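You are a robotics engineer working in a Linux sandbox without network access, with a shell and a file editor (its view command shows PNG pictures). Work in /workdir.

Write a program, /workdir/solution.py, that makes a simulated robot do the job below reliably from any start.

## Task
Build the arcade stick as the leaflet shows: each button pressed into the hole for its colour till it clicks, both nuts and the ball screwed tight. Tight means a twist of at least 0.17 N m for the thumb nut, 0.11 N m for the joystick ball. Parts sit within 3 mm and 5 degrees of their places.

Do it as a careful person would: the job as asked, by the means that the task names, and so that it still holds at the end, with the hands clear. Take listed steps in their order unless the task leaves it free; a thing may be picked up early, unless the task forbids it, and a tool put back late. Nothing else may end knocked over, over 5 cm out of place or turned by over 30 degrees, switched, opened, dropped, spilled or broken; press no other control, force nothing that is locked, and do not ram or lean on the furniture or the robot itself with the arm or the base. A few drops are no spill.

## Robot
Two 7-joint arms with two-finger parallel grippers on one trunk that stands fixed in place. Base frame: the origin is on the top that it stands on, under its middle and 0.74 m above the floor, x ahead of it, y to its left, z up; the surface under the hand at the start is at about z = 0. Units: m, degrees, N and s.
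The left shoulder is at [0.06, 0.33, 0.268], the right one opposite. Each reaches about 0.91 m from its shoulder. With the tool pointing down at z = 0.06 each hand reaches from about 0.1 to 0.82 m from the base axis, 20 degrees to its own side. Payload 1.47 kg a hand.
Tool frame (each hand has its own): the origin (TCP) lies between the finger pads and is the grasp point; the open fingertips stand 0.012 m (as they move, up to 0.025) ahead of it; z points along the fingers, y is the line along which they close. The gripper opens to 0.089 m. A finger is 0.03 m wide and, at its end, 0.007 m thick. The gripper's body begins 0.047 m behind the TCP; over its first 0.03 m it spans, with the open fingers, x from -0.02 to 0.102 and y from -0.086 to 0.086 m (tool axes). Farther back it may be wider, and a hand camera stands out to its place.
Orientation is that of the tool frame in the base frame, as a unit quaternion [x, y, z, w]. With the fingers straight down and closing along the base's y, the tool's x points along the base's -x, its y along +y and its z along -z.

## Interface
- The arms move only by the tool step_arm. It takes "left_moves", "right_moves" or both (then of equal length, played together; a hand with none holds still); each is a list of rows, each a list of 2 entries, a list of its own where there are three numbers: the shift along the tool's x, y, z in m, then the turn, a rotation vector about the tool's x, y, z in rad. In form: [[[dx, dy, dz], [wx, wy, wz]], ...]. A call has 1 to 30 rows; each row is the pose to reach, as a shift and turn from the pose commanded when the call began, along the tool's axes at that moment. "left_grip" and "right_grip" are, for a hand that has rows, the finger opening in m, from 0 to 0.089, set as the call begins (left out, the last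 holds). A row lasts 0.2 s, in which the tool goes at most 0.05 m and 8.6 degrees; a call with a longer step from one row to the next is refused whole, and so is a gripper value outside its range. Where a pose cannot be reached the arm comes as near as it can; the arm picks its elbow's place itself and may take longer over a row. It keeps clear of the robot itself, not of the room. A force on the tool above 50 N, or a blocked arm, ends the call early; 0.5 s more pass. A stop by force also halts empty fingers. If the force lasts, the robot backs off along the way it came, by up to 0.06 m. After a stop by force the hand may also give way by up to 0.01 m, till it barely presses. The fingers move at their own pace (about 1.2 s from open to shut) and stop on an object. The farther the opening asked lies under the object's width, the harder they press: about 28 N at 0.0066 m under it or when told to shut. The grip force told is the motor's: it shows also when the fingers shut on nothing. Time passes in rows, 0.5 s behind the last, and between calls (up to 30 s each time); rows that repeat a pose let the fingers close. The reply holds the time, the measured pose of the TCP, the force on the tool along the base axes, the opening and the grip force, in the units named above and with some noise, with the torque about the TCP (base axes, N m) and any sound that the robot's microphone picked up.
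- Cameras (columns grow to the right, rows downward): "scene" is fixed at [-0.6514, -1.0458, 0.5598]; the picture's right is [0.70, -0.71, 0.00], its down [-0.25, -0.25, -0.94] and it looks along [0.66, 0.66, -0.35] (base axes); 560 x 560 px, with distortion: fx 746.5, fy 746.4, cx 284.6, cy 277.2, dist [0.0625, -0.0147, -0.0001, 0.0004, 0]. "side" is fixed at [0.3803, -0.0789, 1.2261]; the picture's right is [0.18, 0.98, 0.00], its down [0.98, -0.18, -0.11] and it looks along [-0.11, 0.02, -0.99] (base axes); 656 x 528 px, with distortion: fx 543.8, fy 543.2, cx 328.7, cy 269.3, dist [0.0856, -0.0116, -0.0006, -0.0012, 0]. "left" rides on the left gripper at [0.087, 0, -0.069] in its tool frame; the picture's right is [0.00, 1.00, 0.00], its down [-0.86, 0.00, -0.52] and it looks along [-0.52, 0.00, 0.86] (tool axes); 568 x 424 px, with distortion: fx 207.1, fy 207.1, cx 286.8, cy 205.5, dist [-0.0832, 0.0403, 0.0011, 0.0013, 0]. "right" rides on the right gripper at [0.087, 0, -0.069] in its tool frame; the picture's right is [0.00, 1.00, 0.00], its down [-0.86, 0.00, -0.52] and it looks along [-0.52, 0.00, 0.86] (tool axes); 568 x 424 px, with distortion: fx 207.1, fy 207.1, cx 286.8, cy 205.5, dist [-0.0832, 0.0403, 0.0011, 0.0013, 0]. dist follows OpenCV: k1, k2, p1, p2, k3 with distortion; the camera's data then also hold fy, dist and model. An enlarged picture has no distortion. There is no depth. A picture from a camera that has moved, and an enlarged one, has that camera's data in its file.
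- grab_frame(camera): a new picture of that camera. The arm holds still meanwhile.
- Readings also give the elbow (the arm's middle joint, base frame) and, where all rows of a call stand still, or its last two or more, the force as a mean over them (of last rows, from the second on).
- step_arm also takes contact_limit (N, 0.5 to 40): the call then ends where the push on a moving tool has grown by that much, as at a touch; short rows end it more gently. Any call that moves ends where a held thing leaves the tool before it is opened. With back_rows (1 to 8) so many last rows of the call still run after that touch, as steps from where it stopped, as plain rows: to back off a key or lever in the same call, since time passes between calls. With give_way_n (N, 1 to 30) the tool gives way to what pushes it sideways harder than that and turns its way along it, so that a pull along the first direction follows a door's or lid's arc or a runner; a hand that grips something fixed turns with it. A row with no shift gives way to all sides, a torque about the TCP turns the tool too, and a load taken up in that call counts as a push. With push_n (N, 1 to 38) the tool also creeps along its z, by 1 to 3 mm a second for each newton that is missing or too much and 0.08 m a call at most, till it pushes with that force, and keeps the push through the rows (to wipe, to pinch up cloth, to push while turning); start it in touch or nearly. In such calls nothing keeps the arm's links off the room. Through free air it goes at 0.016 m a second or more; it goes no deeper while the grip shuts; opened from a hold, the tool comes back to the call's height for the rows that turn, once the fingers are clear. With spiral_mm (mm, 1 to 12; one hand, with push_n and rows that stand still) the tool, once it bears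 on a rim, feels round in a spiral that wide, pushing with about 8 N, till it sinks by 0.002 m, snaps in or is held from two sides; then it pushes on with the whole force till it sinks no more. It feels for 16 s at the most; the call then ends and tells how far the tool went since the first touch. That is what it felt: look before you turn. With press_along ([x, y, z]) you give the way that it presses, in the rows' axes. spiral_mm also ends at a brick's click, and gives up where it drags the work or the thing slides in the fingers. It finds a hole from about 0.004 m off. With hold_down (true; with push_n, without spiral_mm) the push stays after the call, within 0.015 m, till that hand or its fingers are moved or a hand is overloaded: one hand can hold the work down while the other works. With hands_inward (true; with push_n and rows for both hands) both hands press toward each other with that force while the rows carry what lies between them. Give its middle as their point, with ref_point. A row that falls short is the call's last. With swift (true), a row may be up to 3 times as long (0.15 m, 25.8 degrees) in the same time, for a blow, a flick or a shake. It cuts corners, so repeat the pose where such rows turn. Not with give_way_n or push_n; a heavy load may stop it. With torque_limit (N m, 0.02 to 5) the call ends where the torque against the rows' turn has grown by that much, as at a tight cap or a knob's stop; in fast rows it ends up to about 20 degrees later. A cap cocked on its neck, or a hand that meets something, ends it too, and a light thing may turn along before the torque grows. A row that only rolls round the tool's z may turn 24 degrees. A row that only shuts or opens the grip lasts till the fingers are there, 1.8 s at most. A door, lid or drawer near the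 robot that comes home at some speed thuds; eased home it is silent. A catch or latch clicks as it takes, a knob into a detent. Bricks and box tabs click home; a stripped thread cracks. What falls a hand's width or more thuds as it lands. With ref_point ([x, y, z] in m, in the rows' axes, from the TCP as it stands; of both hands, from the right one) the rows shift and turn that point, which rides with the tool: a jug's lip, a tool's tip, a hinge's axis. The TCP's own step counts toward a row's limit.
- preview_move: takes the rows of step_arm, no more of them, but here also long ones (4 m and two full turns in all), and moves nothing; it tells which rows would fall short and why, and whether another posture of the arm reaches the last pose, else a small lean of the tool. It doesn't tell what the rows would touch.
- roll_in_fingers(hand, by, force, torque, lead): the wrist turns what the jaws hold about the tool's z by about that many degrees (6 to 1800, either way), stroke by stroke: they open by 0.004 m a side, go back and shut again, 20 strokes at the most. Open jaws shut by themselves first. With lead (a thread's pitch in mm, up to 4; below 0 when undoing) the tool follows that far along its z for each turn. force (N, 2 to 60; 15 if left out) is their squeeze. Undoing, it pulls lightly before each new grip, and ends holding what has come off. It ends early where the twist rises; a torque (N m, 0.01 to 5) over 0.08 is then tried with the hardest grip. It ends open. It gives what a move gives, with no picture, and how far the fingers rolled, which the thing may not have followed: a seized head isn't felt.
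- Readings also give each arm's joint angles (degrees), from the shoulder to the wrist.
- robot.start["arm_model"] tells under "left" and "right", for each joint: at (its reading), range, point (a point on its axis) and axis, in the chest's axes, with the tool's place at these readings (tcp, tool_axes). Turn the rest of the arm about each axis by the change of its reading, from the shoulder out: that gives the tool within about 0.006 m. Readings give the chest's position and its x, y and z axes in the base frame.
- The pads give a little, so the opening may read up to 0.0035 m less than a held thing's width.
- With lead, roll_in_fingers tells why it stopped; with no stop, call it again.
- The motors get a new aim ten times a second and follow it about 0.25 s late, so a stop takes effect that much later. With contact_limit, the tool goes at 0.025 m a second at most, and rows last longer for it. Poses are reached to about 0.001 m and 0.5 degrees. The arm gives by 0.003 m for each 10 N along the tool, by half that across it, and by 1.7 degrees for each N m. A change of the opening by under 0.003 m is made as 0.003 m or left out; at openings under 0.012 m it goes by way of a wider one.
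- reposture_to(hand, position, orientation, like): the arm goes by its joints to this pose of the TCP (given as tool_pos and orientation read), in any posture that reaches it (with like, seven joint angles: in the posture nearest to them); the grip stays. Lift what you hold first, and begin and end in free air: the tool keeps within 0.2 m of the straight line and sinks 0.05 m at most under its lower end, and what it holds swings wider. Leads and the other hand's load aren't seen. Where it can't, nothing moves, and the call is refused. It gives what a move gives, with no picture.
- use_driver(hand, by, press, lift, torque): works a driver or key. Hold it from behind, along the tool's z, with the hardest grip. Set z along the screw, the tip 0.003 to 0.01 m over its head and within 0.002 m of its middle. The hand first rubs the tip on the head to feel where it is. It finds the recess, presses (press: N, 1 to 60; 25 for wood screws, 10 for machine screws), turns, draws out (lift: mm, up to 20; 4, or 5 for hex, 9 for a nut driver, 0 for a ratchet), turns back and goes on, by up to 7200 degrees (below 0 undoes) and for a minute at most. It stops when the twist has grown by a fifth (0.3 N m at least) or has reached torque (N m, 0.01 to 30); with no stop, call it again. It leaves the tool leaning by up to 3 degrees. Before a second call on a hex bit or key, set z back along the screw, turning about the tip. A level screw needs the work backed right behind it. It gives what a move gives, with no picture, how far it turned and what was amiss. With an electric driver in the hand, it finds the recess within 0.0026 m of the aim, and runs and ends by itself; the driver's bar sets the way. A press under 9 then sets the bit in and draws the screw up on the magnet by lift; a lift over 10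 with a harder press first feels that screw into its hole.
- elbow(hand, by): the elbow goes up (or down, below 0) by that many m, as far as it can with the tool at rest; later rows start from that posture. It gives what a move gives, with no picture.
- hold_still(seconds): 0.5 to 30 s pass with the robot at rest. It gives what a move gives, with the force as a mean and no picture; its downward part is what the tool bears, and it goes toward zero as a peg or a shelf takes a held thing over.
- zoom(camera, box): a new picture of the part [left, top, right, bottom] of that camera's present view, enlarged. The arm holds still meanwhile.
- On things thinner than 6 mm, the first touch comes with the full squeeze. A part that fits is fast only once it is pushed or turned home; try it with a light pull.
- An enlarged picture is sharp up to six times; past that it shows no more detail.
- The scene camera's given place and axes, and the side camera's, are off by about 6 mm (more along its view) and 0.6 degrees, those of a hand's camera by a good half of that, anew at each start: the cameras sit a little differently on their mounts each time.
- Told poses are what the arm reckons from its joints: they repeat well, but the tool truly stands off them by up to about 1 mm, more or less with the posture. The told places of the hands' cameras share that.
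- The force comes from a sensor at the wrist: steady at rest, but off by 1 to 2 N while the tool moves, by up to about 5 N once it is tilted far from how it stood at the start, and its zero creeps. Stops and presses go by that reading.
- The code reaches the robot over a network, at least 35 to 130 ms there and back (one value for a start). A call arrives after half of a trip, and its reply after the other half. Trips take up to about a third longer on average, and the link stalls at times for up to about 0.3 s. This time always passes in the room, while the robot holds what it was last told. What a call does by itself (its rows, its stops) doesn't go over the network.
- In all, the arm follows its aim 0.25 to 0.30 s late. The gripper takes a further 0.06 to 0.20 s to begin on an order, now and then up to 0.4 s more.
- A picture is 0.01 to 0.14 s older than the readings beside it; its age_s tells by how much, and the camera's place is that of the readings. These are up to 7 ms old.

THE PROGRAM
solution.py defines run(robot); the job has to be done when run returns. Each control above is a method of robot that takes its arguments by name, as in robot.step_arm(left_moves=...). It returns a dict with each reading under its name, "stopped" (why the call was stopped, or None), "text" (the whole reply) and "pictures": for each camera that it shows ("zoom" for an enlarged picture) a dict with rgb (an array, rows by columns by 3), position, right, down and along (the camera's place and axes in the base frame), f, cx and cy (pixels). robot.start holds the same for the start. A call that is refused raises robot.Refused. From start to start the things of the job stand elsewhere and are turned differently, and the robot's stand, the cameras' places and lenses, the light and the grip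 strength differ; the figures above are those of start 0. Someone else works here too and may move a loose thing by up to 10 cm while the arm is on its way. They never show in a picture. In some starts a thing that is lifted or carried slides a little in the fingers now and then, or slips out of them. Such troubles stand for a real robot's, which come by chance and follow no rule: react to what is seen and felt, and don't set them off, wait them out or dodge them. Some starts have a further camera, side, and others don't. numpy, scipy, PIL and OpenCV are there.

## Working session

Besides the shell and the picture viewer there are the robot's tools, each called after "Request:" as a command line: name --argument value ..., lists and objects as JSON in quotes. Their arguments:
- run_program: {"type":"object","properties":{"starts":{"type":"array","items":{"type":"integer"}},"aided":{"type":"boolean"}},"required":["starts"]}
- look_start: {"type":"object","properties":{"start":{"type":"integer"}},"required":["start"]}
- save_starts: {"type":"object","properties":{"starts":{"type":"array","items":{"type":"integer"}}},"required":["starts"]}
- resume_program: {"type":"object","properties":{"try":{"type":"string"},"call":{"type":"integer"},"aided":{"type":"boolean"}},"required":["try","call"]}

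Start 0 reads:
t: 0.0
left_tool_pos: [0.4605, 0.046, 0.2249]
left_orientation: [0.0, 1.0, 0.0, 0.001]
left_ft_force: [0.0, 0.0, 0.0]
left_torque: [0.0, 0.0, 0.0]
left_width: 0.0889
left_finger_force: 0.0
left_joint angles: [18.2, 4.4, 17.7, 112.5, -1.5, 63.2, -143.5]
left_elbow: [0.124, 0.2921, 0.556]
right_tool_pos: [0.3901, -0.4735, 0.3538]
right_orientation: [0.0, 1.0, 0.0, 0.0]
right_ft_force: [0.0, 0.0, 0.0]
right_torque: [0.0, 0.0, 0.0]
right_width: 0.0889
right_finger_force: 0.0
right_joint angles: [-63.7, -27.4, 30.5, 118.1, 13.6, 86.2, 143.0]
right_elbow: [0.0419, -0.2329, 0.5489]
chest position: [-0.0, 0.0002, 0.2679]
chest axes: [[1.0, 0.0, 0.0], [0.0, 1.0, 0.0], [0.0, 0.0, 1.0]]
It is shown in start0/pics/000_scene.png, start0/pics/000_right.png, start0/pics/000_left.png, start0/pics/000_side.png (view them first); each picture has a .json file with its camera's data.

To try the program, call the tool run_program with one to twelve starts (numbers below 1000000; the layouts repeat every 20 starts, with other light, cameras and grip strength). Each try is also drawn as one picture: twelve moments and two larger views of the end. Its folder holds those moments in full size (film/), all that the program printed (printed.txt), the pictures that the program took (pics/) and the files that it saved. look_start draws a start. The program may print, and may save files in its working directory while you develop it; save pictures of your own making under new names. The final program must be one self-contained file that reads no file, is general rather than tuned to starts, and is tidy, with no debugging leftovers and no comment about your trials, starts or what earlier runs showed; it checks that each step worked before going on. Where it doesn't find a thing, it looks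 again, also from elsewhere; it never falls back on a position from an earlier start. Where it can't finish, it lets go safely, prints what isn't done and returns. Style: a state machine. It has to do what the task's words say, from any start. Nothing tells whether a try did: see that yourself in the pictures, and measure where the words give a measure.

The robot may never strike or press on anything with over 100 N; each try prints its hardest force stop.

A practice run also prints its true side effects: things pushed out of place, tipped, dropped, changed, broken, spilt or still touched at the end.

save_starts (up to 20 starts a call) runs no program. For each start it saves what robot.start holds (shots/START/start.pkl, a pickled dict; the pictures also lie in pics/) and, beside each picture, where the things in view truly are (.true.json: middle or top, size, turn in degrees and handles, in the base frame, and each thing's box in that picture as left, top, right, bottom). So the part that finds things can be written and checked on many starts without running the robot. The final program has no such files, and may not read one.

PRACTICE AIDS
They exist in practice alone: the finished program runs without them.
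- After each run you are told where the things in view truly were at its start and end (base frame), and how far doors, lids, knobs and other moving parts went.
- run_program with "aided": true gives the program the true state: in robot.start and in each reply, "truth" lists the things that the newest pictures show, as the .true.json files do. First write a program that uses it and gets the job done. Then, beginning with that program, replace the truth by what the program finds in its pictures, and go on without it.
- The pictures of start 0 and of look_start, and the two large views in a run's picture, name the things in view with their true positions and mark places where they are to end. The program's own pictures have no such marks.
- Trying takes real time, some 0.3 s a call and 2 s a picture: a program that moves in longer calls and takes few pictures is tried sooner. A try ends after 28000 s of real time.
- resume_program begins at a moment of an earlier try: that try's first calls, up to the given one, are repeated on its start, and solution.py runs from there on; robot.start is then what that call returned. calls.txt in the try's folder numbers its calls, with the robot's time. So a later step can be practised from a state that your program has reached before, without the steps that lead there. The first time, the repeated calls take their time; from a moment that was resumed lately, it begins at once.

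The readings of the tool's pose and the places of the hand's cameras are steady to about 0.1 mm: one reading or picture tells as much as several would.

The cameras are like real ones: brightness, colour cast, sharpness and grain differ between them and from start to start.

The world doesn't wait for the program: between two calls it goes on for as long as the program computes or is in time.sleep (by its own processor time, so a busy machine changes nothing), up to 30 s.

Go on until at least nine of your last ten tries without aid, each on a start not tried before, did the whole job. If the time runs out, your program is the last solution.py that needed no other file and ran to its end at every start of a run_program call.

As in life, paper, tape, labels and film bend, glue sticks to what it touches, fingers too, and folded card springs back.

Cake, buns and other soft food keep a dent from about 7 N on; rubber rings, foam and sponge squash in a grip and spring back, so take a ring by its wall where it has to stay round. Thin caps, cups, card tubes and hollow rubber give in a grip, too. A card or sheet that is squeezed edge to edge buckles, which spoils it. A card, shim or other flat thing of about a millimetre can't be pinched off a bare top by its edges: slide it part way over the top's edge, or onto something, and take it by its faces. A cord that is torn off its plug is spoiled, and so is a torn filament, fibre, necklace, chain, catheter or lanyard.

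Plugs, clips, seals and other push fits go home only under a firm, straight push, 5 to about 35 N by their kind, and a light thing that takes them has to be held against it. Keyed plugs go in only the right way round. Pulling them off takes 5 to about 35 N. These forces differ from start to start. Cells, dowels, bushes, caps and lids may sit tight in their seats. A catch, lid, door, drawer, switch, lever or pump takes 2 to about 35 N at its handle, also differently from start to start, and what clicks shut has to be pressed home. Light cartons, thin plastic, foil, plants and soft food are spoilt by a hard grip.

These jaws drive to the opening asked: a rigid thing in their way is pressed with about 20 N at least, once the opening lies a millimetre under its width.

```bash
cd /workdir; ls -laR . | head -50; for f in start0/pics/*.json; do echo $f; cat $f; echo; done; nproc; free -g; python3 -V
```

```text
.:
total 16
drwxr-xr-x  4 agent agent 4096 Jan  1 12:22 .
drwxr-xr-x 22 root  root  4096 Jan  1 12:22 ..
drwxr-xr-x  2 agent agent 4096 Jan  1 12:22 pics
drwxr-xr-x  3 agent agent 4096 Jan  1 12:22 start0

./pics:
total 8
drwxr-xr-x 2 agent agent 4096 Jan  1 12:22 .
drwxr-xr-x 4 agent agent 4096 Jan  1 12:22 ..

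./start0:
total 12
drwxr-xr-x 3 agent agent 4096 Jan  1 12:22 .
drwxr-xr-x 4 agent agent 4096 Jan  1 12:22 ..
drwxr-xr-x 2 agent agent 4096 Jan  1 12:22 pics

./start0/pics:
total 1612
drwxr-xr-x 2 agent agent   4096 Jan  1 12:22 .
drwxr-xr-x 3 agent agent   4096 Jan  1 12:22 ..
-rw-r--r-- 1 agent agent    274 Jan  1  1970 000_left.json
-rw-r--r-- 1 agent agent 292377 Jan  1  1970 000_left.png
-rw-r--r-- 1 agent agent    276 Jan  1  1970 000_right.json
-rw-r--r-- 1 agent agent 312076 Jan  1  1970 000_right.png
-rw-r--r-- 1 agent agent    279 Jan  1  1970 000_scene.json
-rw-r--r-- 1 agent agent 451341 Jan  1  1970 000_scene.png
-rw-r--r-- 1 agent agent    278 Jan  1  1970 000_side.json
-rw-r--r-- 1 agent agent 559771 Jan  1  1970 000_side.png
start0/pics/000_left.json
{"position": [0.374, 0.0465, 0.2942], "right": [0.0009, 1.0, -0.0013], "down": [0.8557, -0.0001, 0.5174], "along": [0.5174, -0.0016, -0.8557], "f": 207.1, "cx": 286.8, "cy": 205.5, "fy": 207.1, "dist": [-0.0832, 0.0403, 0.0011, 0.0013, 0], "model": "radial", "age_s": 0.072}
start0/pics/000_right.json
{"position": [0.3034, -0.4733, 0.4225], "right": [0.0007, 1.0, -0.0003], "down": [0.8565, -0.0004, 0.5161], "along": [0.5161, -0.0005, -0.8565], "f": 207.1, "cx": 286.8, "cy": 205.5, "fy": 207.1, "dist": [-0.0832, 0.0403, 0.0011, 0.0013, 0], "model": "radial", "age_s": 0.062}
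start0/pics/000_scene.json
{"position": [-0.6514, -1.0458, 0.5598], "right": [0.7037, -0.7105, 0.0], "down": [-0.2507, -0.2483, -0.9357], "along": [0.6648, 0.6584, -0.3529], "f": 746.5, "cx": 284.6, "cy": 277.2, "fy": 746.4, "dist": [0.0625, -0.0147, -0.0001, 0.0004, 0], "model": "radial", "age_s": 0.067}
start0/pics/000_side.json
{"position": [0.3803, -0.0789, 1.2261], "right": [0.1805, 0.9836, 0.0], "down": [0.9779, -0.1794, -0.1073], "along": [-0.1056, 0.0194, -0.9942], "f": 543.8, "cx": 328.7, "cy": 269.3, "fy": 543.2, "dist": [0.0856, -0.0116, -0.0006, -0.0012, 0], "model": "radial", "age_s": 0.062}
2
               total        used        free      shared  buff/cache   available
Mem:               3           0           3           0           0           3
Swap:              0           0           0
Python 3.13.15
```

View /workdir/start0/pics/000_scene.png

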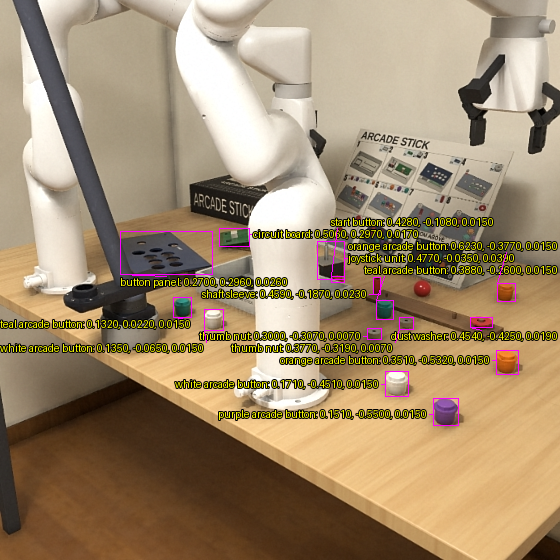

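View /workdir/start0/pics/000_side.png

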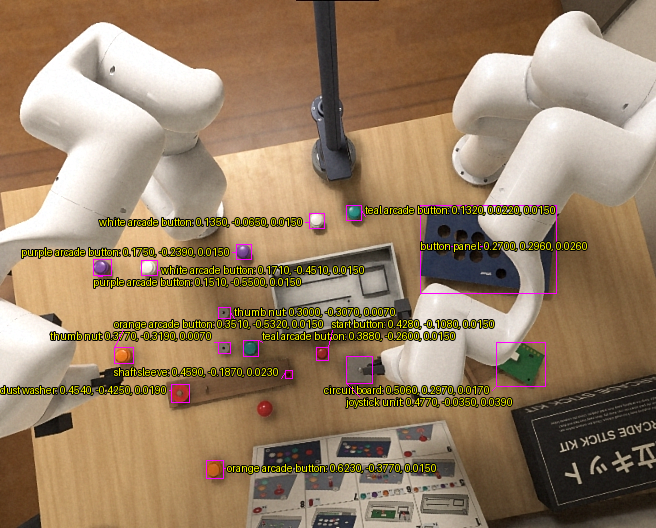

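View /workdir/start0/pics/000_left.png

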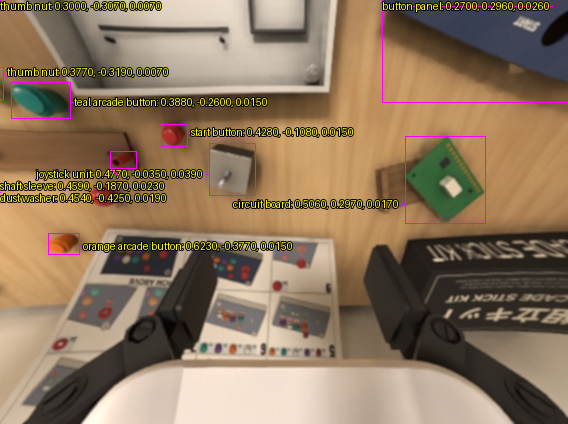

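View /workdir/start0/pics/000_right.png

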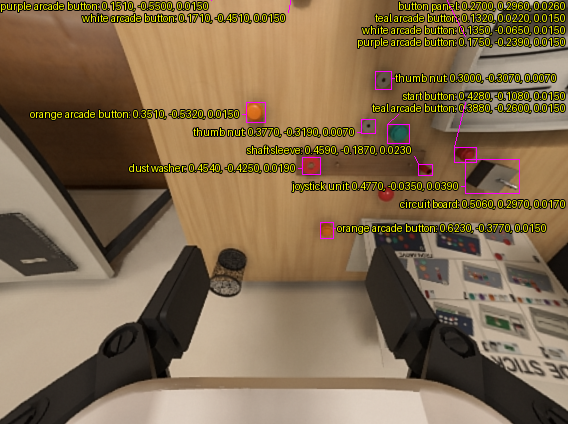

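Request:
save_starts --starts '[0,1,2,3,4,5,6,7,8,9,10,11,12,13,14,15,16,17,18,19]'

```text
shots/0: start.pkl, pics/000_scene.true.json, pics/000_right.true.json, pics/000_left.true.json, pics/000_side.true.json
shots/1: start.pkl, pics/000_scene.true.json, pics/000_right.true.json, pics/000_left.true.json, pics/000_side.true.json
shots/2: start.pkl, pics/000_scene.true.json, pics/000_right.true.json, pics/000_left.true.json, pics/000_side.true.json
shots/3: start.pkl, pics/000_scene.true.json, pics/000_right.true.json, pics/000_left.true.json, pics/000_side.true.json
shots/4: start.pkl, pics/000_scene.true.json, pics/000_right.true.json, pics/000_left.true.json, pics/000_side.true.json
shots/5: start.pkl, pics/000_scene.true.json, pics/000_right.true.json, pics/000_left.true.json, pics/000_side.true.json
shots/6: start.pkl, pics/000_scene.true.json, pics/000_right.true.json, pics/000_left.true.json, pics/000_side.true.json
shots/7: start.pkl, pics/000_scene.true.json, pics/000_right.true.json, pics/000_left.true.json, pics/000_side.true.json
shots/8: start.pkl, pics/000_scene.true.json, pics/000_right.true.json, pics/000_left.true.json, pics/000_side.true.json
shots/9: start.pkl, pics/000_scene.true.json, pics/000_right.true.json, pics/000_left.true.json, pics/000_side.true.json
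shots/10: start.pkl, pics/000_scene.true.json, pics/000_right.true.json, pics/000_left.true.json, pics/000_side.true.json
shots/11: start.pkl, pics/000_scene.true.json, pics/000_right.true.json, pics/000_left.true.json, pics/000_side.true.json
shots/12: start.pkl, pics/000_scene.true.json, pics/000_right.true.json, pics/000_left.true.json, pics/000_side.true.json
shots/13: start.pkl, pics/000_scene.true.json, pics/000_right.true.json, pics/000_left.true.json, pics/000_side.true.json
shots/14: start.pkl, pics/000_scene.true.json, pics/000_right.true.json, pics/000_left.true.json, pics/000_side.true.json
shots/15: start.pkl, pics/000_scene.true.json, pics/000_right.true.json, pics/000_left.true.json, pics/000_side.true.json
shots/16: start.pkl, pics/000_scene.true.json, pics/000_right.true.json, pics/000_left.true.json, pics/000_side.true.json
shots/17: start.pkl, pics/000_scene.true.json, pics/000_right.true.json, pics/000_left.true.json, pics/000_side.true.json
shots/18: start.pkl, pics/000_scene.true.json, pics/000_right.true.json, pics/000_left.true.json, pics/000_side.true.json
shots/19: start.pkl, pics/000_scene.true.json, pics/000_right.true.json, pics/000_left.true.json, pics/000_side.true.json
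```

```bash
cd /workdir; ls -R shots | head -40; pip list 2>/dev/null
```

```text
shots:
0
1
10
11
12
13
14
15
16
17
18
19
2
3
4
5
6
7
8
9

shots/0:
pics
start.pkl

shots/0/pics:
000_left.json
000_left.png
000_left.true.json
000_right.json
000_right.png
000_right.true.json
000_scene.json
000_scene.png
000_scene.true.json
000_side.json
000_side.png
000_side.true.json
```

```bash
cd /workdir; cat shots/0/pics/000_side.true.json; echo; python3 -c "
import pickle
d=pickle.load(open('shots/0/start.pkl','rb'))
for k,v in d.items():
    if k=='pictures':
        for c,p in v.items(): print(c,{a:(b if a!='rgb' else b.shape) for a,b in p.items()})
    else: print(k,':',v)
"; python3 -c "
import numpy, scipy, cv2, PIL
print(numpy.__version__, scipy.__version__, cv2.__version__, PIL.__version__)
import importlib
for m in ['matplotlib','torch','sklearn','skimage','numba','mujoco']:
    try: importlib.import_module(m); print(m,'ok')
    except Exception as e: print(m,'no')
"; which gcc g++ cc
```

```text
{"time_s": 0.0, "things": [{"name": "circuit board", "centre": [0.506, 0.297, 0.017], "size": [0.144, 0.076, 0.014], "yaw": -131.0, "tilt": 8, "foot_top_z": [0.0, 0.034], "box": [496, 342, 545, 386]}, {"name": "joystick unit", "centre": [0.477, -0.035, 0.039], "size": [0.054, 0.054, 0.078], "yaw": -14.0, "tilt": 0, "foot_top_z": [0.0, 0.078], "box": [346, 356, 372, 383]}, {"name": "button panel", "centre": [0.27, 0.296, 0.026], "size": [0.28, 0.16, 0.004], "yaw": -108.0, "tilt": 0, "foot_top_z": [0.024, 0.028], "box": [420, 205, 556, 293]}, {"name": "shaft sleeve", "centre": [0.459, -0.187, 0.023], "size": [0.014, 0.014, 0.03], "yaw": -28.0, "tilt": 0, "foot_top_z": [0.008, 0.038], "box": [285, 370, 292, 378]}, {"name": "dust washer", "centre": [0.454, -0.425, 0.019], "size": [0.038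, 0.038, 0.002], "yaw": -90.0, "tilt": 0, "foot_top_z": [0.018, 0.021], "box": [171, 384, 189, 402]}, {"name": "thumb nut", "centre": [0.3, -0.307, 0.007], "size": [0.025, 0.025, 0.013], "yaw": 4.0, "tilt": 0, "foot_top_z": [0.0, 0.013], "box": [218, 307, 230, 318]}, {"name": "thumb nut", "centre": [0.377, -0.319, 0.007], "size": [0.025, 0.025, 0.013], "yaw": -135.0, "tilt": 0, "foot_top_z": [0.0, 0.013], "box": [218, 342, 230, 353]}, {"name": "orange arcade button", "centre": [0.351, -0.532, 0.015], "size": [0.033, 0.033, 0.031], "yaw": -153.0, "tilt": 0, "foot_top_z": [0.0, 0.031], "box": [114, 347, 133, 363]}, {"name": "teal arcade button", "centre": [0.132, 0.022, 0.015], "size": [0.033, 0.033, 0.031], "yaw": -54.0, "tilt": 0, "foot_top_z": [0.0, 0.031], "box": [346, 205, 361, 220]}, {"name": "white arcade button", "centre": [0.135, -0.065, 0.015], "size": [0.033, 0.033, 0.031], "yaw": -141.0, "tilt": 0, "foot_top_z": [0.0, 0.031], "box": [309, 213, 324, 228]}, {"name": "purple arcade button", "centre": [0.175, -0.239, 0.015], "size": [0.033, 0.033, 0.031], "yaw": -50.0, "tilt": 0, "foot_top_z": [0.0, 0.031], "box": [236, 244, 251, 259]}, {"name": "teal arcade button", "centre": [0.388, -0.26, 0.015], "size": [0.033, 0.033, 0.031], "yaw": 61.0, "tilt": 0, "foot_top_z": [0.0, 0.031], "box": [243, 340, 258, 356]}, {"name": "purple arcade button", "centre": [0.151, -0.55, 0.015], "size": [0.033, 0.033, 0.031], "yaw": 78.0, "tilt": 0, "foot_top_z": [0.0, 0.031], "box": [93, 259, 111, 275]}, {"name": "orange arcade button", "centre": [0.623, -0.377, 0.015], "size": [0.033, 0.033, 0.031], "yaw": -5.0, "tilt": 0, "foot_top_z": [0.0, 0.031], "box": [206, 460, 223, 478]}, {"name": "white arcade button", "centre": [0.171, -0.451, 0.015], "size": [0.033, 0.033, 0.031], "yaw": -15.0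, "tilt": 0, "foot_top_z": [0.0, 0.031], "box": [141, 260, 157, 275]}, {"name": "start button", "centre": [0.428, -0.108, 0.015], "size": [0.027, 0.027, 0.031], "yaw": -42.0, "tilt": 0, "foot_top_z": [0.0, 0.031], "box": [316, 347, 328, 360]}]}
stopped : None
text : t: 0.0
left_tool_pos: [0.4605, 0.046, 0.2249]
left_orientation: [0.0, 1.0, 0.0, 0.001]
left_ft_force: [0.0, 0.0, 0.0]
left_torque: [0.0, 0.0, 0.0]
left_width: 0.0889
left_finger_force: 0.0
left_joint angles: [18.2, 4.4, 17.7, 112.5, -1.5, 63.2, -143.5]
left_elbow: [0.124, 0.2921, 0.556]
right_tool_pos: [0.3901, -0.4735, 0.3538]
right_orientation: [0.0, 1.0, 0.0, 0.0]
right_ft_force: [0.0, 0.0, 0.0]
right_torque: [0.0, 0.0, 0.0]
right_width: 0.0889
right_finger_force: 0.0
right_joint angles: [-63.7, -27.4, 30.5, 118.1, 13.6, 86.2, 143.0]
right_elbow: [0.0419, -0.2329, 0.5489]
chest position: [-0.0, 0.0002, 0.2679]
chest axes: [[1.0, 0.0, 0.0], [0.0, 1.0, 0.0], [0.0, 0.0, 1.0]]
t : 0.0
left_tool_pos : [0.4605, 0.046, 0.2249]
left_orientation : [0.0, 1.0, 0.0, 0.001]
left_ft_force : [0.0, 0.0, 0.0]
left_torque : [0.0, 0.0, 0.0]
left_width : 0.0889
left_finger_force : 0.0
left_joint angles : [18.2, 4.4, 17.7, 112.5, -1.5, 63.2, -143.5]
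left_elbow : [0.124, 0.2921, 0.556]
right_tool_pos : [0.3901, -0.4735, 0.3538]
right_orientation : [0.0, 1.0, 0.0, 0.0]
right_ft_force : [0.0, 0.0, 0.0]
right_torque : [0.0, 0.0, 0.0]
right_width : 0.0889
right_finger_force : 0.0
right_joint angles : [-63.7, -27.4, 30.5, 118.1, 13.6, 86.2, 143.0]
right_elbow : [0.0419, -0.2329, 0.5489]
chest position : [-0.0, 0.0002, 0.2679]
chest axes : [[1.0, 0.0, 0.0], [0.0, 1.0, 0.0], [0.0, 0.0, 1.0]]
scene {'position': array([-0.6514, -1.0458,  0.5598]), 'right': array([ 0.7037, -0.7105,  0.    ]), 'down': array([-0.2507, -0.2483, -0.9357]), 'along': array([ 0.6648,  0.6584, -0.3529]), 'f': 746.5, 'cx': 284.6, 'cy': 277.2, 'fy': 746.4, 'dist': array([ 0.0625, -0.0147, -0.0001,  0.0004,  0.    ]), 'model': 'radial', 'age_s': 0.067, 'rgb': (560, 560, 3)}
right {'position': array([ 0.3034, -0.4733,  0.4225]), 'right': array([ 7.e-04,  1.e+00, -3.e-04]), 'down': array([ 8.565e-01, -4.000e-04,  5.161e-01]), 'along': array([ 5.161e-01, -5.000e-04, -8.565e-01]), 'f': 207.1, 'cx': 286.8, 'cy': 205.5, 'fy': 207.1, 'dist': array([-0.0832,  0.0403,  0.0011,  0.0013,  0.    ]), 'model': 'radial', 'age_s': 0.062, 'rgb': (424, 568, 3)}
left {'position': array([0.374 , 0.0465, 0.2942]), 'right': array([ 9.0e-04,  1.0e+00, -1.3e-03]), 'down': array([ 8.557e-01, -1.000e-04,  5.174e-01]), 'along': array([ 0.5174, -0.0016, -0.8557]), 'f': 207.1, 'cx': 286.8, 'cy': 205.5, 'fy': 207.1, 'dist': array([-0.0832,  0.0403,  0.0011,  0.0013,  0.    ]), 'model': 'radial', 'age_s': 0.072, 'rgb': (424, 568, 3)}
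side {'position': array([ 0.3803, -0.0789,  1.2261]), 'right': array([0.1805, 0.9836, 0.    ]), 'down': array([ 0.9779, -0.1794, -0.1073]), 'along': array([-0.1056,  0.0194, -0.9942]), 'f': 543.8, 'cx': 328.7, 'cy': 269.3, 'fy': 543.2, 'dist': array([ 0.0856, -0.0116, -0.0006, -0.0012,  0.    ]), 'model': 'radial', 'age_s': 0.062, 'rgb': (528, 656, 3)}
arm_model : {'left': {'at': [18.19, 4.43, 17.66, 112.49, -1.53, 63.23, -143.54], 'range': [[-175.0, 175.0], [-116.0, 118.0], [-175.0, 175.0], [-3.0, 181.0], [-175.0, 175.0], [-95.0, 178.0], [-175.0, 175.0]], 'point': [[0.06, 0.33, 0.0], [0.06, 0.33, 0.0], [0.0815, 0.3229, 0.2922], [0.1239, 0.2922, 0.2883], [0.3991, 0.0913, 0.2036], [0.3991, 0.0913, 0.2036], [0.4604, 0.0461, 0.1067]], 'axis': [[0.0, 0.0, -1.0], [0.3121, 0.95, 0.0], [-0.0734, 0.0241, -0.997], [0.5848, 0.8108, -0.0234], [-0.7183, 0.5311, 0.4494], [0.5947, 0.804, 0.0004], [-0.0011, 0.0003, 1.0]], 'slides': [False, False, False, False, False, False, False], 'tcp': [0.4605, 0.046, -0.0431], 'tool_axes': [[-1.0, 0.0006, -0.0011], [0.0006, 1.0, -0.0003], [0.0011, -0.0003, -1.0]]}, 'right': {'at': [-63.72, -27.43, 30.49, 118.1, 13.57, 86.15, 142.96], 'range': [[-175.0, 175.0], [-116.0, 118.0], [-175.0, 175.0], [-3.0, 181.0], [-175.0, 175.0], [-95.0, 178.0], [-175.0, 175.0]], 'point': [[0.06, -0.33, 0.0], [0.06, -0.33, 0.0], [0.0002, -0.209, 0.2601], [0.0419, -0.2332, 0.2809], [0.3296, -0.4278, 0.3329], [0.3296, -0.4278, 0.3329], [0.3902, -0.4735, 0.2358]], 'axis': [[0.0, 0.0, 1.0], [0.8967, 0.4427, 0.0], [-0.2039, 0.413, 0.8876], [0.5733, 0.7853, -0.2337], [0.7961, -0.6014, -0.0679], [0.6028, 0.7979, 0.0003], [-0.0004, 0.0007, -1.0]], 'slides': [False, False, False, False, False, False, False], 'tcp': [0.3901, -0.4734, 0.086], 'tool_axes': [[-1.0, 0.0004, 0.0004],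 [0.0004, 1.0, 0.0008], [-0.0004, 0.0007, -1.0]]}}
2.3.5 1.16.1 4.12.0 12.3.0
matplotlib no
torch no
sklearn no
skimage no
numba no
mujoco okwhich: no gcc in (/usr/local/sbin:/usr/local/bin:/usr/sbin:/usr/bin:/sbin:/bin)
which: no g++ in (/usr/local/sbin:/usr/local/bin:/usr/sbin:/usr/bin:/sbin:/bin)
which: no cc in (/usr/local/sbin:/usr/local/bin:/usr/sbin:/usr/bin:/sbin:/bin)
```

```bash
cd /workdir; mkdir -p my; cat > mont.py <<'E'
import cv2, sys, numpy as np
def mont(files, out, cols, scale=1.0, labels=None):
    ims=[cv2.imread(f) if isinstance(f,str) else f for f in files]
    h=max(i.shape[0] for i in ims); w=max(i.shape[1] for i in ims)
    rows=(len(ims)+cols-1)//cols
    M=np.zeros((rows*h,cols*w,3),np.uint8)
    for k,i in enumerate(ims):
        i=i.copy()
        if labels: cv2.putText(i,str(labels[k]),(5,22),0,0.7,(0,255,255),2)
        M[k//cols*h:k//cols*h+i.shape[0],k%cols*w:k%cols*w+i.shape[1]]=i
    if scale!=1: M=cv2.resize(M,None,fx=scale,fy=scale,interpolation=cv2.INTER_AREA if scale<1 else cv2.INTER_CUBIC)
    cv2.imwrite(out,M)
if __name__=='__main__':
    out=sys.argv[1]; cols=int(sys.argv[2]); sc=float(sys.argv[3]); fs=sys.argv[4:]
    import os
    mont(fs,out,cols,sc,[os.path.basename(f)[:-4] for f in fs])
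E
python3 -c "
from mont import mont
for k in range(0,20,6):
    r=list(range(k,min(20,k+6)))
    mont([f'shots/{i}/pics/000_side.png' for i in r],f'my/side{k}.png',3,1,r)
"
```

```text
(no output)
```

View /workdir/my/side0.png

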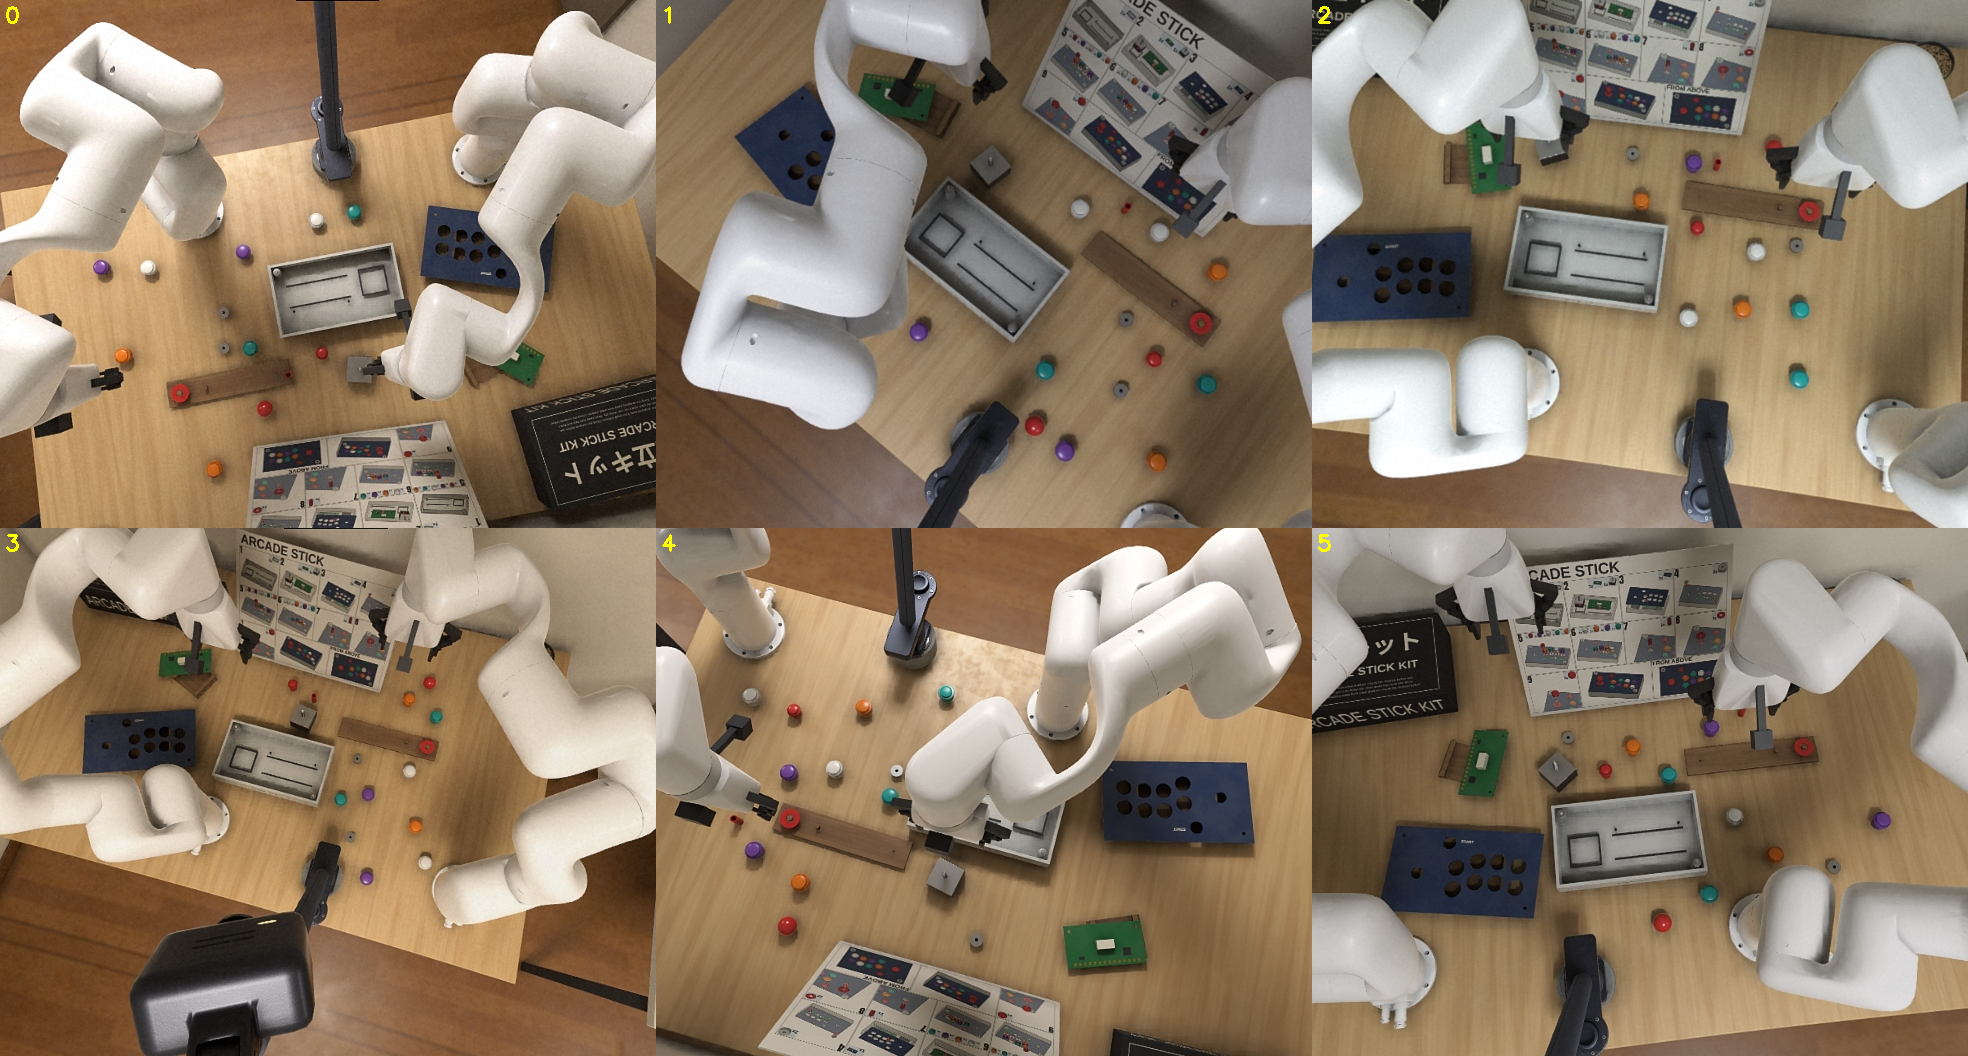

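```bash
cd /workdir; python3 - <<'E'
import json,glob,pickle,collections
import numpy as np
allt=collections.defaultdict(list)
for s in range(20):
    T={}
    for f in glob.glob(f'shots/{s}/pics/*.true.json'):
        for t in json.load(open(f))['things']:
            T[(t['name'],tuple(t['centre']))]=t
    d=pickle.load(open(f'shots/{s}/start.pkl','rb'))
    print(s,len(T),'L',d['left_tool_pos'],'R',d['right_tool_pos'],'chest',d['chest position'],'cams',list(d['pictures']), 'f',d['pictures']['left']['f'],d['pictures']['left']['rgb'].shape, d['arm_model']['left']['point'][0], d['arm_model']['right']['point'][0])
    for t in T.values(): allt[t['name']].append((s,t))
for n,l in allt.items():
    c=np.array([t['centre'] for s,t in l])
    print(n,len(l),c.min(0),c.max(0),set(tuple(t['size']) for s,t in l), set(k for s,t in l for k in t))
for n in ['circuit board','button panel','joystick unit','dust washer','shaft sleeve']:
    print(n)
    for s,t in allt[n]: print('  ',s,t['centre'],t['yaw'],t['tilt'],t['foot_top_z'])
E
```

```text
0 16 L [0.4605, 0.046, 0.2249] R [0.3901, -0.4735, 0.3538] chest [-0.0, 0.0002, 0.2679] cams ['scene', 'right', 'left', 'side'] f 207.1 (424, 568, 3) [0.06, 0.33, 0.0] [0.06, -0.33, 0.0]
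1 16 L [0.3857, 0.3529, 0.3293] R [0.5007, -0.0213, 0.2461] chest [0.0, 0.0001, 0.2679] cams ['scene', 'right', 'left', 'side'] f 207.1 (424, 568, 3) [0.06, 0.33, 0.0] [0.06, -0.33, 0.0]
2 16 L [0.3983, 0.3195, 0.3376] R [0.3824, -0.0847, 0.3395] chest [0.0, 0.0002, 0.268] cams ['scene', 'right', 'left', 'side'] f 207.1 (424, 568, 3) [0.06, 0.33, 0.0] [0.06, -0.33, 0.0]
3 16 L [0.3531, 0.2993, 0.348] R [0.4604, -0.0493, 0.3423] chest [-0.0001, -0.0, 0.2679] cams ['scene', 'right', 'left', 'side'] f 207.1 (424, 568, 3) [0.06, 0.33, 0.0] [0.06, -0.33, 0.0]
4 16 L [0.4052, 0.2242, 0.2814] R [0.4508, -0.1046, 0.266] chest [-0.0001, 0.0001, 0.268] cams ['scene', 'right', 'left', 'side'] f 207.1 (424, 568, 3) [0.06, 0.33, 0.0] [0.06, -0.33, 0.0]
5 16 L [0.5275, 0.0485, 0.3409] R [0.3608, -0.2907, 0.313] chest [-0.0001, 0.0001, 0.2679] cams ['scene', 'right', 'left', 'side'] f 207.1 (424, 568, 3) [0.06, 0.33, 0.0] [0.06, -0.33, 0.0]
6 16 L [0.3844, 0.378, 0.3403] R [0.3904, -0.0289, 0.3363] chest [0.0001, -0.0001, 0.2681] cams ['scene', 'right', 'left', 'side'] f 207.1 (424, 568, 3) [0.06, 0.33, 0.0] [0.06, -0.33, 0.0]
7 16 L [0.4623, 0.0, 0.326] R [0.4606, -0.4823, 0.3154] chest [-0.0001, -0.0, 0.2679] cams ['scene', 'right', 'left', 'side'] f 207.1 (424, 568, 3) [0.06, 0.33, 0.0] [0.06, -0.33, 0.0]
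8 16 L [0.4051, 0.2245, 0.3106] R [0.4508, -0.1053, 0.2579] chest [0.0, 0.0002, 0.268] cams ['scene', 'right', 'left', 'side'] f 207.1 (424, 568, 3) [0.06, 0.33, 0.0] [0.06, -0.33, 0.0]
9 16 L [0.4622, -0.0248, 0.2765] R [0.0682, -0.7304, 0.3253] chest [0.0001, -0.0002, 0.268] cams ['scene', 'right', 'left', 'side'] f 207.1 (424, 568, 3) [0.06, 0.33, 0.0] [0.06, -0.33, 0.0]
10 16 L [0.3453, 0.185, 0.3396] R [0.6652, -0.3303, 0.2162] chest [-0.0002, 0.0001, 0.2679] cams ['scene', 'right', 'left', 'side'] f 207.1 (424, 568, 3) [0.06, 0.33, 0.0] [0.06, -0.33, 0.0]
11 16 L [0.4578, -0.0671, 0.2603] R [0.0679, -0.7305, 0.3264] chest [0.0001, -0.0001, 0.2681] cams ['scene', 'right', 'left', 'side'] f 207.1 (424, 568, 3) [0.06, 0.33, 0.0] [0.06, -0.33, 0.0]
12 16 L [0.4262, 0.18, 0.2658] R [0.4283, -0.1762, 0.2781] chest [-0.0001, -0.0001, 0.268] cams ['scene', 'right', 'left', 'side'] f 207.1 (424, 568, 3) [0.06, 0.33, 0.0] [0.06, -0.33, 0.0]
13 16 L [0.4197, 0.1942, 0.2947] R [0.4359, -0.1554, 0.2979] chest [0.0002, 0.0, 0.2681] cams ['scene', 'right', 'left', 'side'] f 207.1 (424, 568, 3) [0.06, 0.33, 0.0] [0.06, -0.33, 0.0]
14 16 L [0.4097, 0.3587, 0.3129] R [0.3898, -0.0361, 0.2999] chest [0.0001, 0.0001, 0.2678] cams ['scene', 'right', 'left', 'side'] f 207.1 (424, 568, 3) [0.06, 0.33, 0.0] [0.06, -0.33, 0.0]
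15 16 L [0.4219, 0.1891, 0.2464] R [0.4232, -0.1889, 0.2662] chest [0.0, 0.0, 0.2679] cams ['scene', 'right', 'left', 'side'] f 207.1 (424, 568, 3) [0.06, 0.33, 0.0] [0.06, -0.33, 0.0]
16 16 L [0.4225, 0.1889, 0.3018] R [0.4388, -0.1467, 0.2656] chest [0.0, 0.0002, 0.268] cams ['scene', 'right', 'left', 'side'] f 207.1 (424, 568, 3) [0.06, 0.33, 0.0] [0.06, -0.33, 0.0]
17 16 L [0.4217, 0.1921, 0.259] R [0.4215, -0.1905, 0.2879] chest [0.0001, -0.0001, 0.2679] cams ['scene', 'right', 'left', 'side'] f 207.1 (424, 568, 3) [0.06, 0.33, 0.0] [0.06, -0.33, 0.0]
18 16 L [0.4521, 0.2582, 0.2887] R [0.3663, -0.1399, 0.3171] chest [0.0, 0.0, 0.2679] cams ['scene', 'right', 'left', 'side'] f 207.1 (424, 568, 3) [0.06, 0.33, 0.0] [0.06, -0.33, 0.0]
19 16 L [0.3861, 0.0679, 0.2902] R [0.416, -0.203, 0.295] chest [-0.0, -0.0001, 0.268] cams ['scene', 'right', 'left', 'side'] f 207.1 (424, 568, 3) [0.06, 0.33, 0.0] [0.06, -0.33, 0.0]
circuit board 20 [ 0.395 -0.02   0.007] [0.521 0.596 0.019] {(0.144, 0.076, 0.014)} {'yaw', 'name', 'centre', 'tilt', 'box', 'foot_top_z', 'size'}
joystick unit 20 [ 0.135 -0.192  0.039] [0.514 0.357 0.039] {(0.054, 0.054, 0.078)} {'yaw', 'name', 'centre', 'tilt', 'box', 'foot_top_z', 'size'}
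button panel 20 [0.166 0.09  0.026] [0.305 0.598 0.026] {(0.28, 0.16, 0.004)} {'yaw', 'name', 'centre', 'tilt', 'box', 'foot_top_z', 'size'}
shaft sleeve 20 [ 0.173 -0.697  0.015] [0.63  0.242 0.023] {(0.014, 0.014, 0.03)} {'yaw', 'name', 'centre', 'tilt', 'box', 'foot_top_z', 'size'}
dust washer 20 [ 0.382 -0.589  0.019] [ 0.473 -0.115  0.019] {(0.038, 0.038, 0.002)} {'yaw', 'name', 'centre', 'tilt', 'box', 'foot_top_z', 'size'}
thumb nut 40 [ 0.058 -0.527  0.007] [0.583 0.295 0.015] {(0.025, 0.025, 0.013)} {'yaw', 'name', 'centre', 'tilt', 'box', 'foot_top_z', 'size'}
orange arcade button 40 [ 0.068 -0.693  0.015] [0.623 0.167 0.015] {(0.033, 0.033, 0.031)} {'yaw', 'name', 'centre', 'tilt', 'box', 'foot_top_z', 'size'}
teal arcade button 40 [ 0.024 -0.625  0.015] [0.643 0.234 0.015] {(0.033, 0.033, 0.031)} {'yaw', 'name', 'centre', 'tilt', 'box', 'foot_top_z', 'size'}
white arcade button 40 [-0.009 -0.71   0.015] [0.597 0.243 0.015] {(0.033, 0.033, 0.031)} {'yaw', 'name', 'centre', 'tilt', 'box', 'foot_top_z', 'size'}
purple arcade button 40 [ 0.026 -0.677  0.015] [0.594 0.202 0.015] {(0.033, 0.033, 0.031)} {'yaw', 'name', 'centre', 'tilt', 'box', 'foot_top_z', 'size'}
start button 20 [ 0.139 -0.537  0.015] [0.53  0.22  0.015] {(0.027, 0.027, 0.031)} {'yaw', 'name', 'centre', 'tilt', 'box', 'foot_top_z', 'size'}
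circuit board
   0 [0.506, 0.297, 0.017] -131.0 8 [0.0, 0.034]
   1 [0.395, 0.528, 0.016] 116.0 7 [0.0, 0.032]
   2 [0.479, 0.474, 0.019] -164.0 0 [0.012, 0.026]
   3 [0.465, 0.527, 0.019] 108.0 9 [0.0, 0.037]
   4 [0.489, 0.525, 0.019] 111.0 0 [0.012, 0.026]
   5 [0.448, 0.173, 0.018] 166.0 11 [0.003, 0.034]
   6 [0.405, 0.496, 0.019] 113.0 0 [0.012, 0.026]
   7 [0.481, 0.465, 0.014] 87.0 5 [0.0, 0.027]
   8 [0.521, 0.458, 0.019] -77.0 0 [0.012, 0.026]
   9 [0.503, 0.007, 0.019] 26.0 8 [0.003, 0.034]
   10 [0.399, 0.414, 0.015] 0.0 8 [0.0, 0.031]
   11 [0.416, -0.02, 0.019] 97.0 0 [0.012, 0.026]
   12 [0.51, 0.417, 0.017] 86.0 8 [0.0, 0.035]
   13 [0.496, 0.359, 0.019] -76.0 0 [0.012, 0.026]
   14 [0.461, 0.596, 0.018] -105.0 9 [0.0, 0.036]
   15 [0.512, 0.326, 0.007] -73.0 0 [0.0, 0.014]
   16 [0.474, 0.466, 0.016] 111.0 7 [0.0, 0.032]
   17 [0.507, 0.458, 0.018] 179.0 8 [0.004, 0.032]
   18 [0.476, 0.302, 0.007] 128.0 0 [0.0, 0.014]
   19 [0.425, 0.487, 0.017] 110.0 7 [0.0, 0.034]
button panel
   0 [0.27, 0.296, 0.026] -108.0 0 [0.024, 0.028]
   1 [0.195, 0.543, 0.026] -101.0 0 [0.024, 0.028]
   2 [0.219, 0.598, 0.026] -81.0 0 [0.024, 0.028]
   3 [0.212, 0.552, 0.026] -70.0 0 [0.024, 0.028]
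   4 [0.189, 0.596, 0.026] -75.0 0 [0.024, 0.028]
   5 [0.226, 0.211, 0.026] -100.0 0 [0.024, 0.028]
   6 [0.166, 0.554, 0.026] -89.0 0 [0.024, 0.028]
   7 [0.247, 0.396, 0.026] -98.0 0 [0.024, 0.028]
   8 [0.277, 0.496, 0.026] -115.0 0 [0.024, 0.028]
   9 [0.232, 0.09, 0.026] -110.0 0 [0.024, 0.028]
   10 [0.193, 0.525, 0.026] -92.0 0 [0.024, 0.028]
   11 [0.244, 0.136, 0.026] -100.0 0 [0.024, 0.028]
   12 [0.255, 0.452, 0.026] -73.0 0 [0.024, 0.028]
   13 [0.298, 0.502, 0.026] -98.0 0 [0.024, 0.028]
   14 [0.219, 0.571, 0.026] -75.0 0 [0.024, 0.028]
   15 [0.203, 0.596, 0.026] -68.0 0 [0.024, 0.028]
   16 [0.223, 0.476, 0.026] -83.0 0 [0.024, 0.028]
   17 [0.305, 0.497, 0.026] -100.0 0 [0.024, 0.028]
   18 [0.255, 0.505, 0.026] -74.0 0 [0.024, 0.028]
   19 [0.259, 0.487, 0.026] -86.0 0 [0.024, 0.028]
joystick unit
   0 [0.477, -0.035, 0.039] -14.0 0 [0.0, 0.078]
   1 [0.397, 0.295, 0.039] -102.0 0 [0.0, 0.078]
   2 [0.514, 0.357, 0.039] -65.0 0 [0.0, 0.078]
   3 [0.393, 0.164, 0.039] -8.0 0 [0.0, 0.078]
   4 [0.453, 0.208, 0.039] -101.0 0 [0.0, 0.078]
   5 [0.407, 0.025, 0.039] 130.0 0 [0.0, 0.078]
   6 [0.447, 0.241, 0.039] -99.0 0 [0.0, 0.078]
   7 [0.434, 0.092, 0.039] -170.0 0 [0.0, 0.078]
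   8 [0.482, 0.231, 0.039] -74.0 0 [0.0, 0.078]
   9 [0.439, -0.192, 0.039] 86.0 0 [0.0, 0.078]
   10 [0.409, 0.209, 0.039] 52.0 0 [0.0, 0.078]
   11 [0.443, -0.178, 0.039] -157.0 0 [0.0, 0.078]
   12 [0.51, 0.215, 0.039] 5.0 0 [0.0, 0.078]
   13 [0.484, 0.128, 0.039] -139.0 0 [0.0, 0.078]
   14 [0.487, 0.308, 0.039] -7.0 0 [0.0, 0.078]
   15 [0.443, 0.19, 0.039] 136.0 0 [0.0, 0.078]
   16 [0.465, 0.169, 0.039] -28.0 0 [0.0, 0.078]
   17 [0.135, 0.096, 0.039] 3.0 0 [0.0, 0.078]
   18 [0.439, 0.111, 0.039] 39.0 0 [0.0, 0.078]
   19 [0.501, 0.17, 0.039] 63.0 0 [0.0, 0.078]
dust washer
   0 [0.454, -0.425, 0.019] -90.0 0 [0.018, 0.021]
   1 [0.404, -0.175, 0.019] -90.0 0 [0.018, 0.021]
   2 [0.45, -0.153, 0.019] -91.0 0 [0.018, 0.021]
   3 [0.404, -0.175, 0.019] -90.0 0 [0.018, 0.021]
   4 [0.424, -0.115, 0.019] -92.0 0 [0.018, 0.021]
   5 [0.404, -0.475, 0.019] -90.0 0 [0.018, 0.021]
   6 [0.404, -0.175, 0.019] -90.0 0 [0.018, 0.021]
   7 [0.449, -0.382, 0.019] -92.0 0 [0.018, 0.021]
   8 [0.439, -0.174, 0.019] -90.0 0 [0.018, 0.021]
   9 [0.431, -0.589, 0.019] -96.0 0 [0.018, 0.021]
   10 [0.382, -0.167, 0.019] -90.0 0 [0.018, 0.021]
   11 [0.408, -0.541, 0.019] -87.0 0 [0.018, 0.021]
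   12 [0.454, -0.275, 0.019] -90.0 0 [0.018, 0.021]
   13 [0.454, -0.225, 0.019] -90.0 0 [0.018, 0.021]
   14 [0.473, -0.124, 0.019] -87.0 0 [0.018, 0.021]
   15 [0.454, -0.125, 0.019] -90.0 0 [0.018, 0.021]
   16 [0.454, -0.225, 0.019] -90.0 0 [0.018, 0.021]
   17 [0.432, -0.232, 0.019] -94.0 0 [0.018, 0.021]
   18 [0.456, -0.253, 0.019] -90.0 0 [0.018, 0.021]
   19 [0.454, -0.225, 0.019] -90.0 0 [0.018, 0.021]
shaft sleeve
   0 [0.459, -0.187, 0.023] -28.0 0 [0.008, 0.038]
   1 [0.494, 0.052, 0.015] 29.0 0 [0.0, 0.03]
   2 [0.523, 0.031, 0.015] -67.0 0 [0.0, 0.03]
   3 [0.46, 0.154, 0.015] -96.0 0 [0.0, 0.03]
   4 [0.453, -0.212, 0.015] -10.0 0 [0.0, 0.03]
   5 [0.502, -0.367, 0.015] -168.0 0 [0.0, 0.03]
   6 [0.228, 0.007, 0.015] -9.0 0 [0.0, 0.03]
   7 [0.257, -0.298, 0.015] 140.0 0 [0.0, 0.03]
   8 [0.351, -0.023, 0.015] 168.0 0 [0.0, 0.03]
   9 [0.375, -0.697, 0.015] 13.0 0 [0.0, 0.03]
   10 [0.466, -0.099, 0.015] 93.0 0 [0.0, 0.03]
   11 [0.275, -0.375, 0.015] 135.0 0 [0.0, 0.03]
   12 [0.304, -0.078, 0.015] -155.0 0 [0.0, 0.03]
   13 [0.456, -0.115, 0.023] -132.0 0 [0.008, 0.038]
   14 [0.475, 0.242, 0.015] 103.0 0 [0.0, 0.03]
   15 [0.416, -0.249, 0.015] 66.0 0 [0.0, 0.03]
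   16 [0.173, 0.017, 0.015] 114.0 0 [0.0, 0.03]
   17 [0.215, -0.058, 0.015] -173.0 0 [0.0, 0.03]
   18 [0.63, -0.104, 0.015] -36.0 0 [0.0, 0.03]
   19 [0.248, -0.144, 0.015] 22.0 0 [0.0, 0.03]
```

```bash
cd /workdir; cat > base.py <<'E'
import numpy as np, cv2, pickle
from scipy.spatial.transform import Rotation as Rot

def down(yaw=0.0, pitch=0.0):
    """Tool pointing down; yaw about base z; pitch>0 swings the fingers forward (away from the camera)."""
    R0 = np.diag([-1.0, 1.0, -1.0])
    return Rot.from_euler('z', yaw, degrees=True).as_matrix() @ Rot.from_euler('y', -pitch, degrees=True).as_matrix() @ R0

class Bot:
    def __init__(s, robot):
        s.r = robot; s.last = robot.start; s.n = 0
    def pose(s, h):
        return np.array(s.last[h+'_tool_pos']), Rot.from_quat(s.last[h+'_orientation']).as_matrix()
    def call(s, name, **k):
        r = getattr(s.r, name)(**k)
        if 'left_tool_pos' in r: s.last = r
        return r
    def move(s, h, p, R=None, grip=None, step=0.04, **k):
        p0, R0 = s.pose(h)
        R = R0 if R is None else R
        d = R0.T @ (np.array(p)-p0); w = Rot.from_matrix(R0.T @ R).as_rotvec()
        n = max(1, int(np.ceil(max(np.linalg.norm(d)/step, np.degrees(np.linalg.norm(w))/8))))
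        if n > 29:
            f = 28/n
            s.move(h, p0+(np.array(p)-p0)*f, R0 @ Rot.from_rotvec(w*f).as_matrix(), grip, step, **k)
            return s.move(h, p, R, grip, step, **k)
        rows = [[(d*(i+1)/n).tolist(), (w*(i+1)/n).tolist()] for i in range(n)]
        a = {h+'_moves': rows}
        if grip is not None: a[h+'_grip'] = grip
        return s.call('step_arm', **a, **k)
    def shot(s, cam, name, box=None):
        r = s.call('grab_frame', camera=cam) if box is None else s.call('zoom', camera=cam, box=box)
        pic = r['pictures'][cam if box is None else 'zoom']
        cv2.imwrite(name+'.png', pic['rgb'][..., ::-1])
        pickle.dump(pic, open(name+'.pkl', 'wb'))
        return pic
E
cat base.py > solution.py; cat >> solution.py <<'E'

def run(robot):
    b = Bot(robot)
    print(list(robot.start.keys()))
    r = b.move('right', [0.35, -0.5, 0.35], down(0))
    print(r['text']); print(r.keys(), r['pictures'].keys() if 'pictures' in r else None)
    r = b.move('left', [0.50, -0.08, 0.30], down(0, 25))
    print(r['text'])
    b.shot('left', 'leaf')
    r = robot.zoom(camera='left', box=[150, 0, 434, 212]); print(r['text'], {k: (v if k != 'rgb' else v.shape) for k, v in r['pictures']['zoom'].items()})
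    r = robot.zoom(camera='left', box=[150, 0, 250, 100]); print(r['text'], {k: (v if k != 'rgb' else v.shape) for k, v in r['pictures']['zoom'].items()})
    r = robot.zoom(camera='left', box=[150, 0, 450, 100]); print(r['text'], {k: (v if k != 'rgb' else v.shape) for k, v in r['pictures']['zoom'].items()})
    r = robot.zoom(camera='left', box=[0, 0, 568, 424]); print(r['text'], {k: (v if k != 'rgb' else v.shape) for k, v in r['pictures']['zoom'].items()})
    b.shot('scene', 'sc', [330, 110, 520, 300])
    print(robot.start.get('truth'))
E
```

```text
(no output)
```

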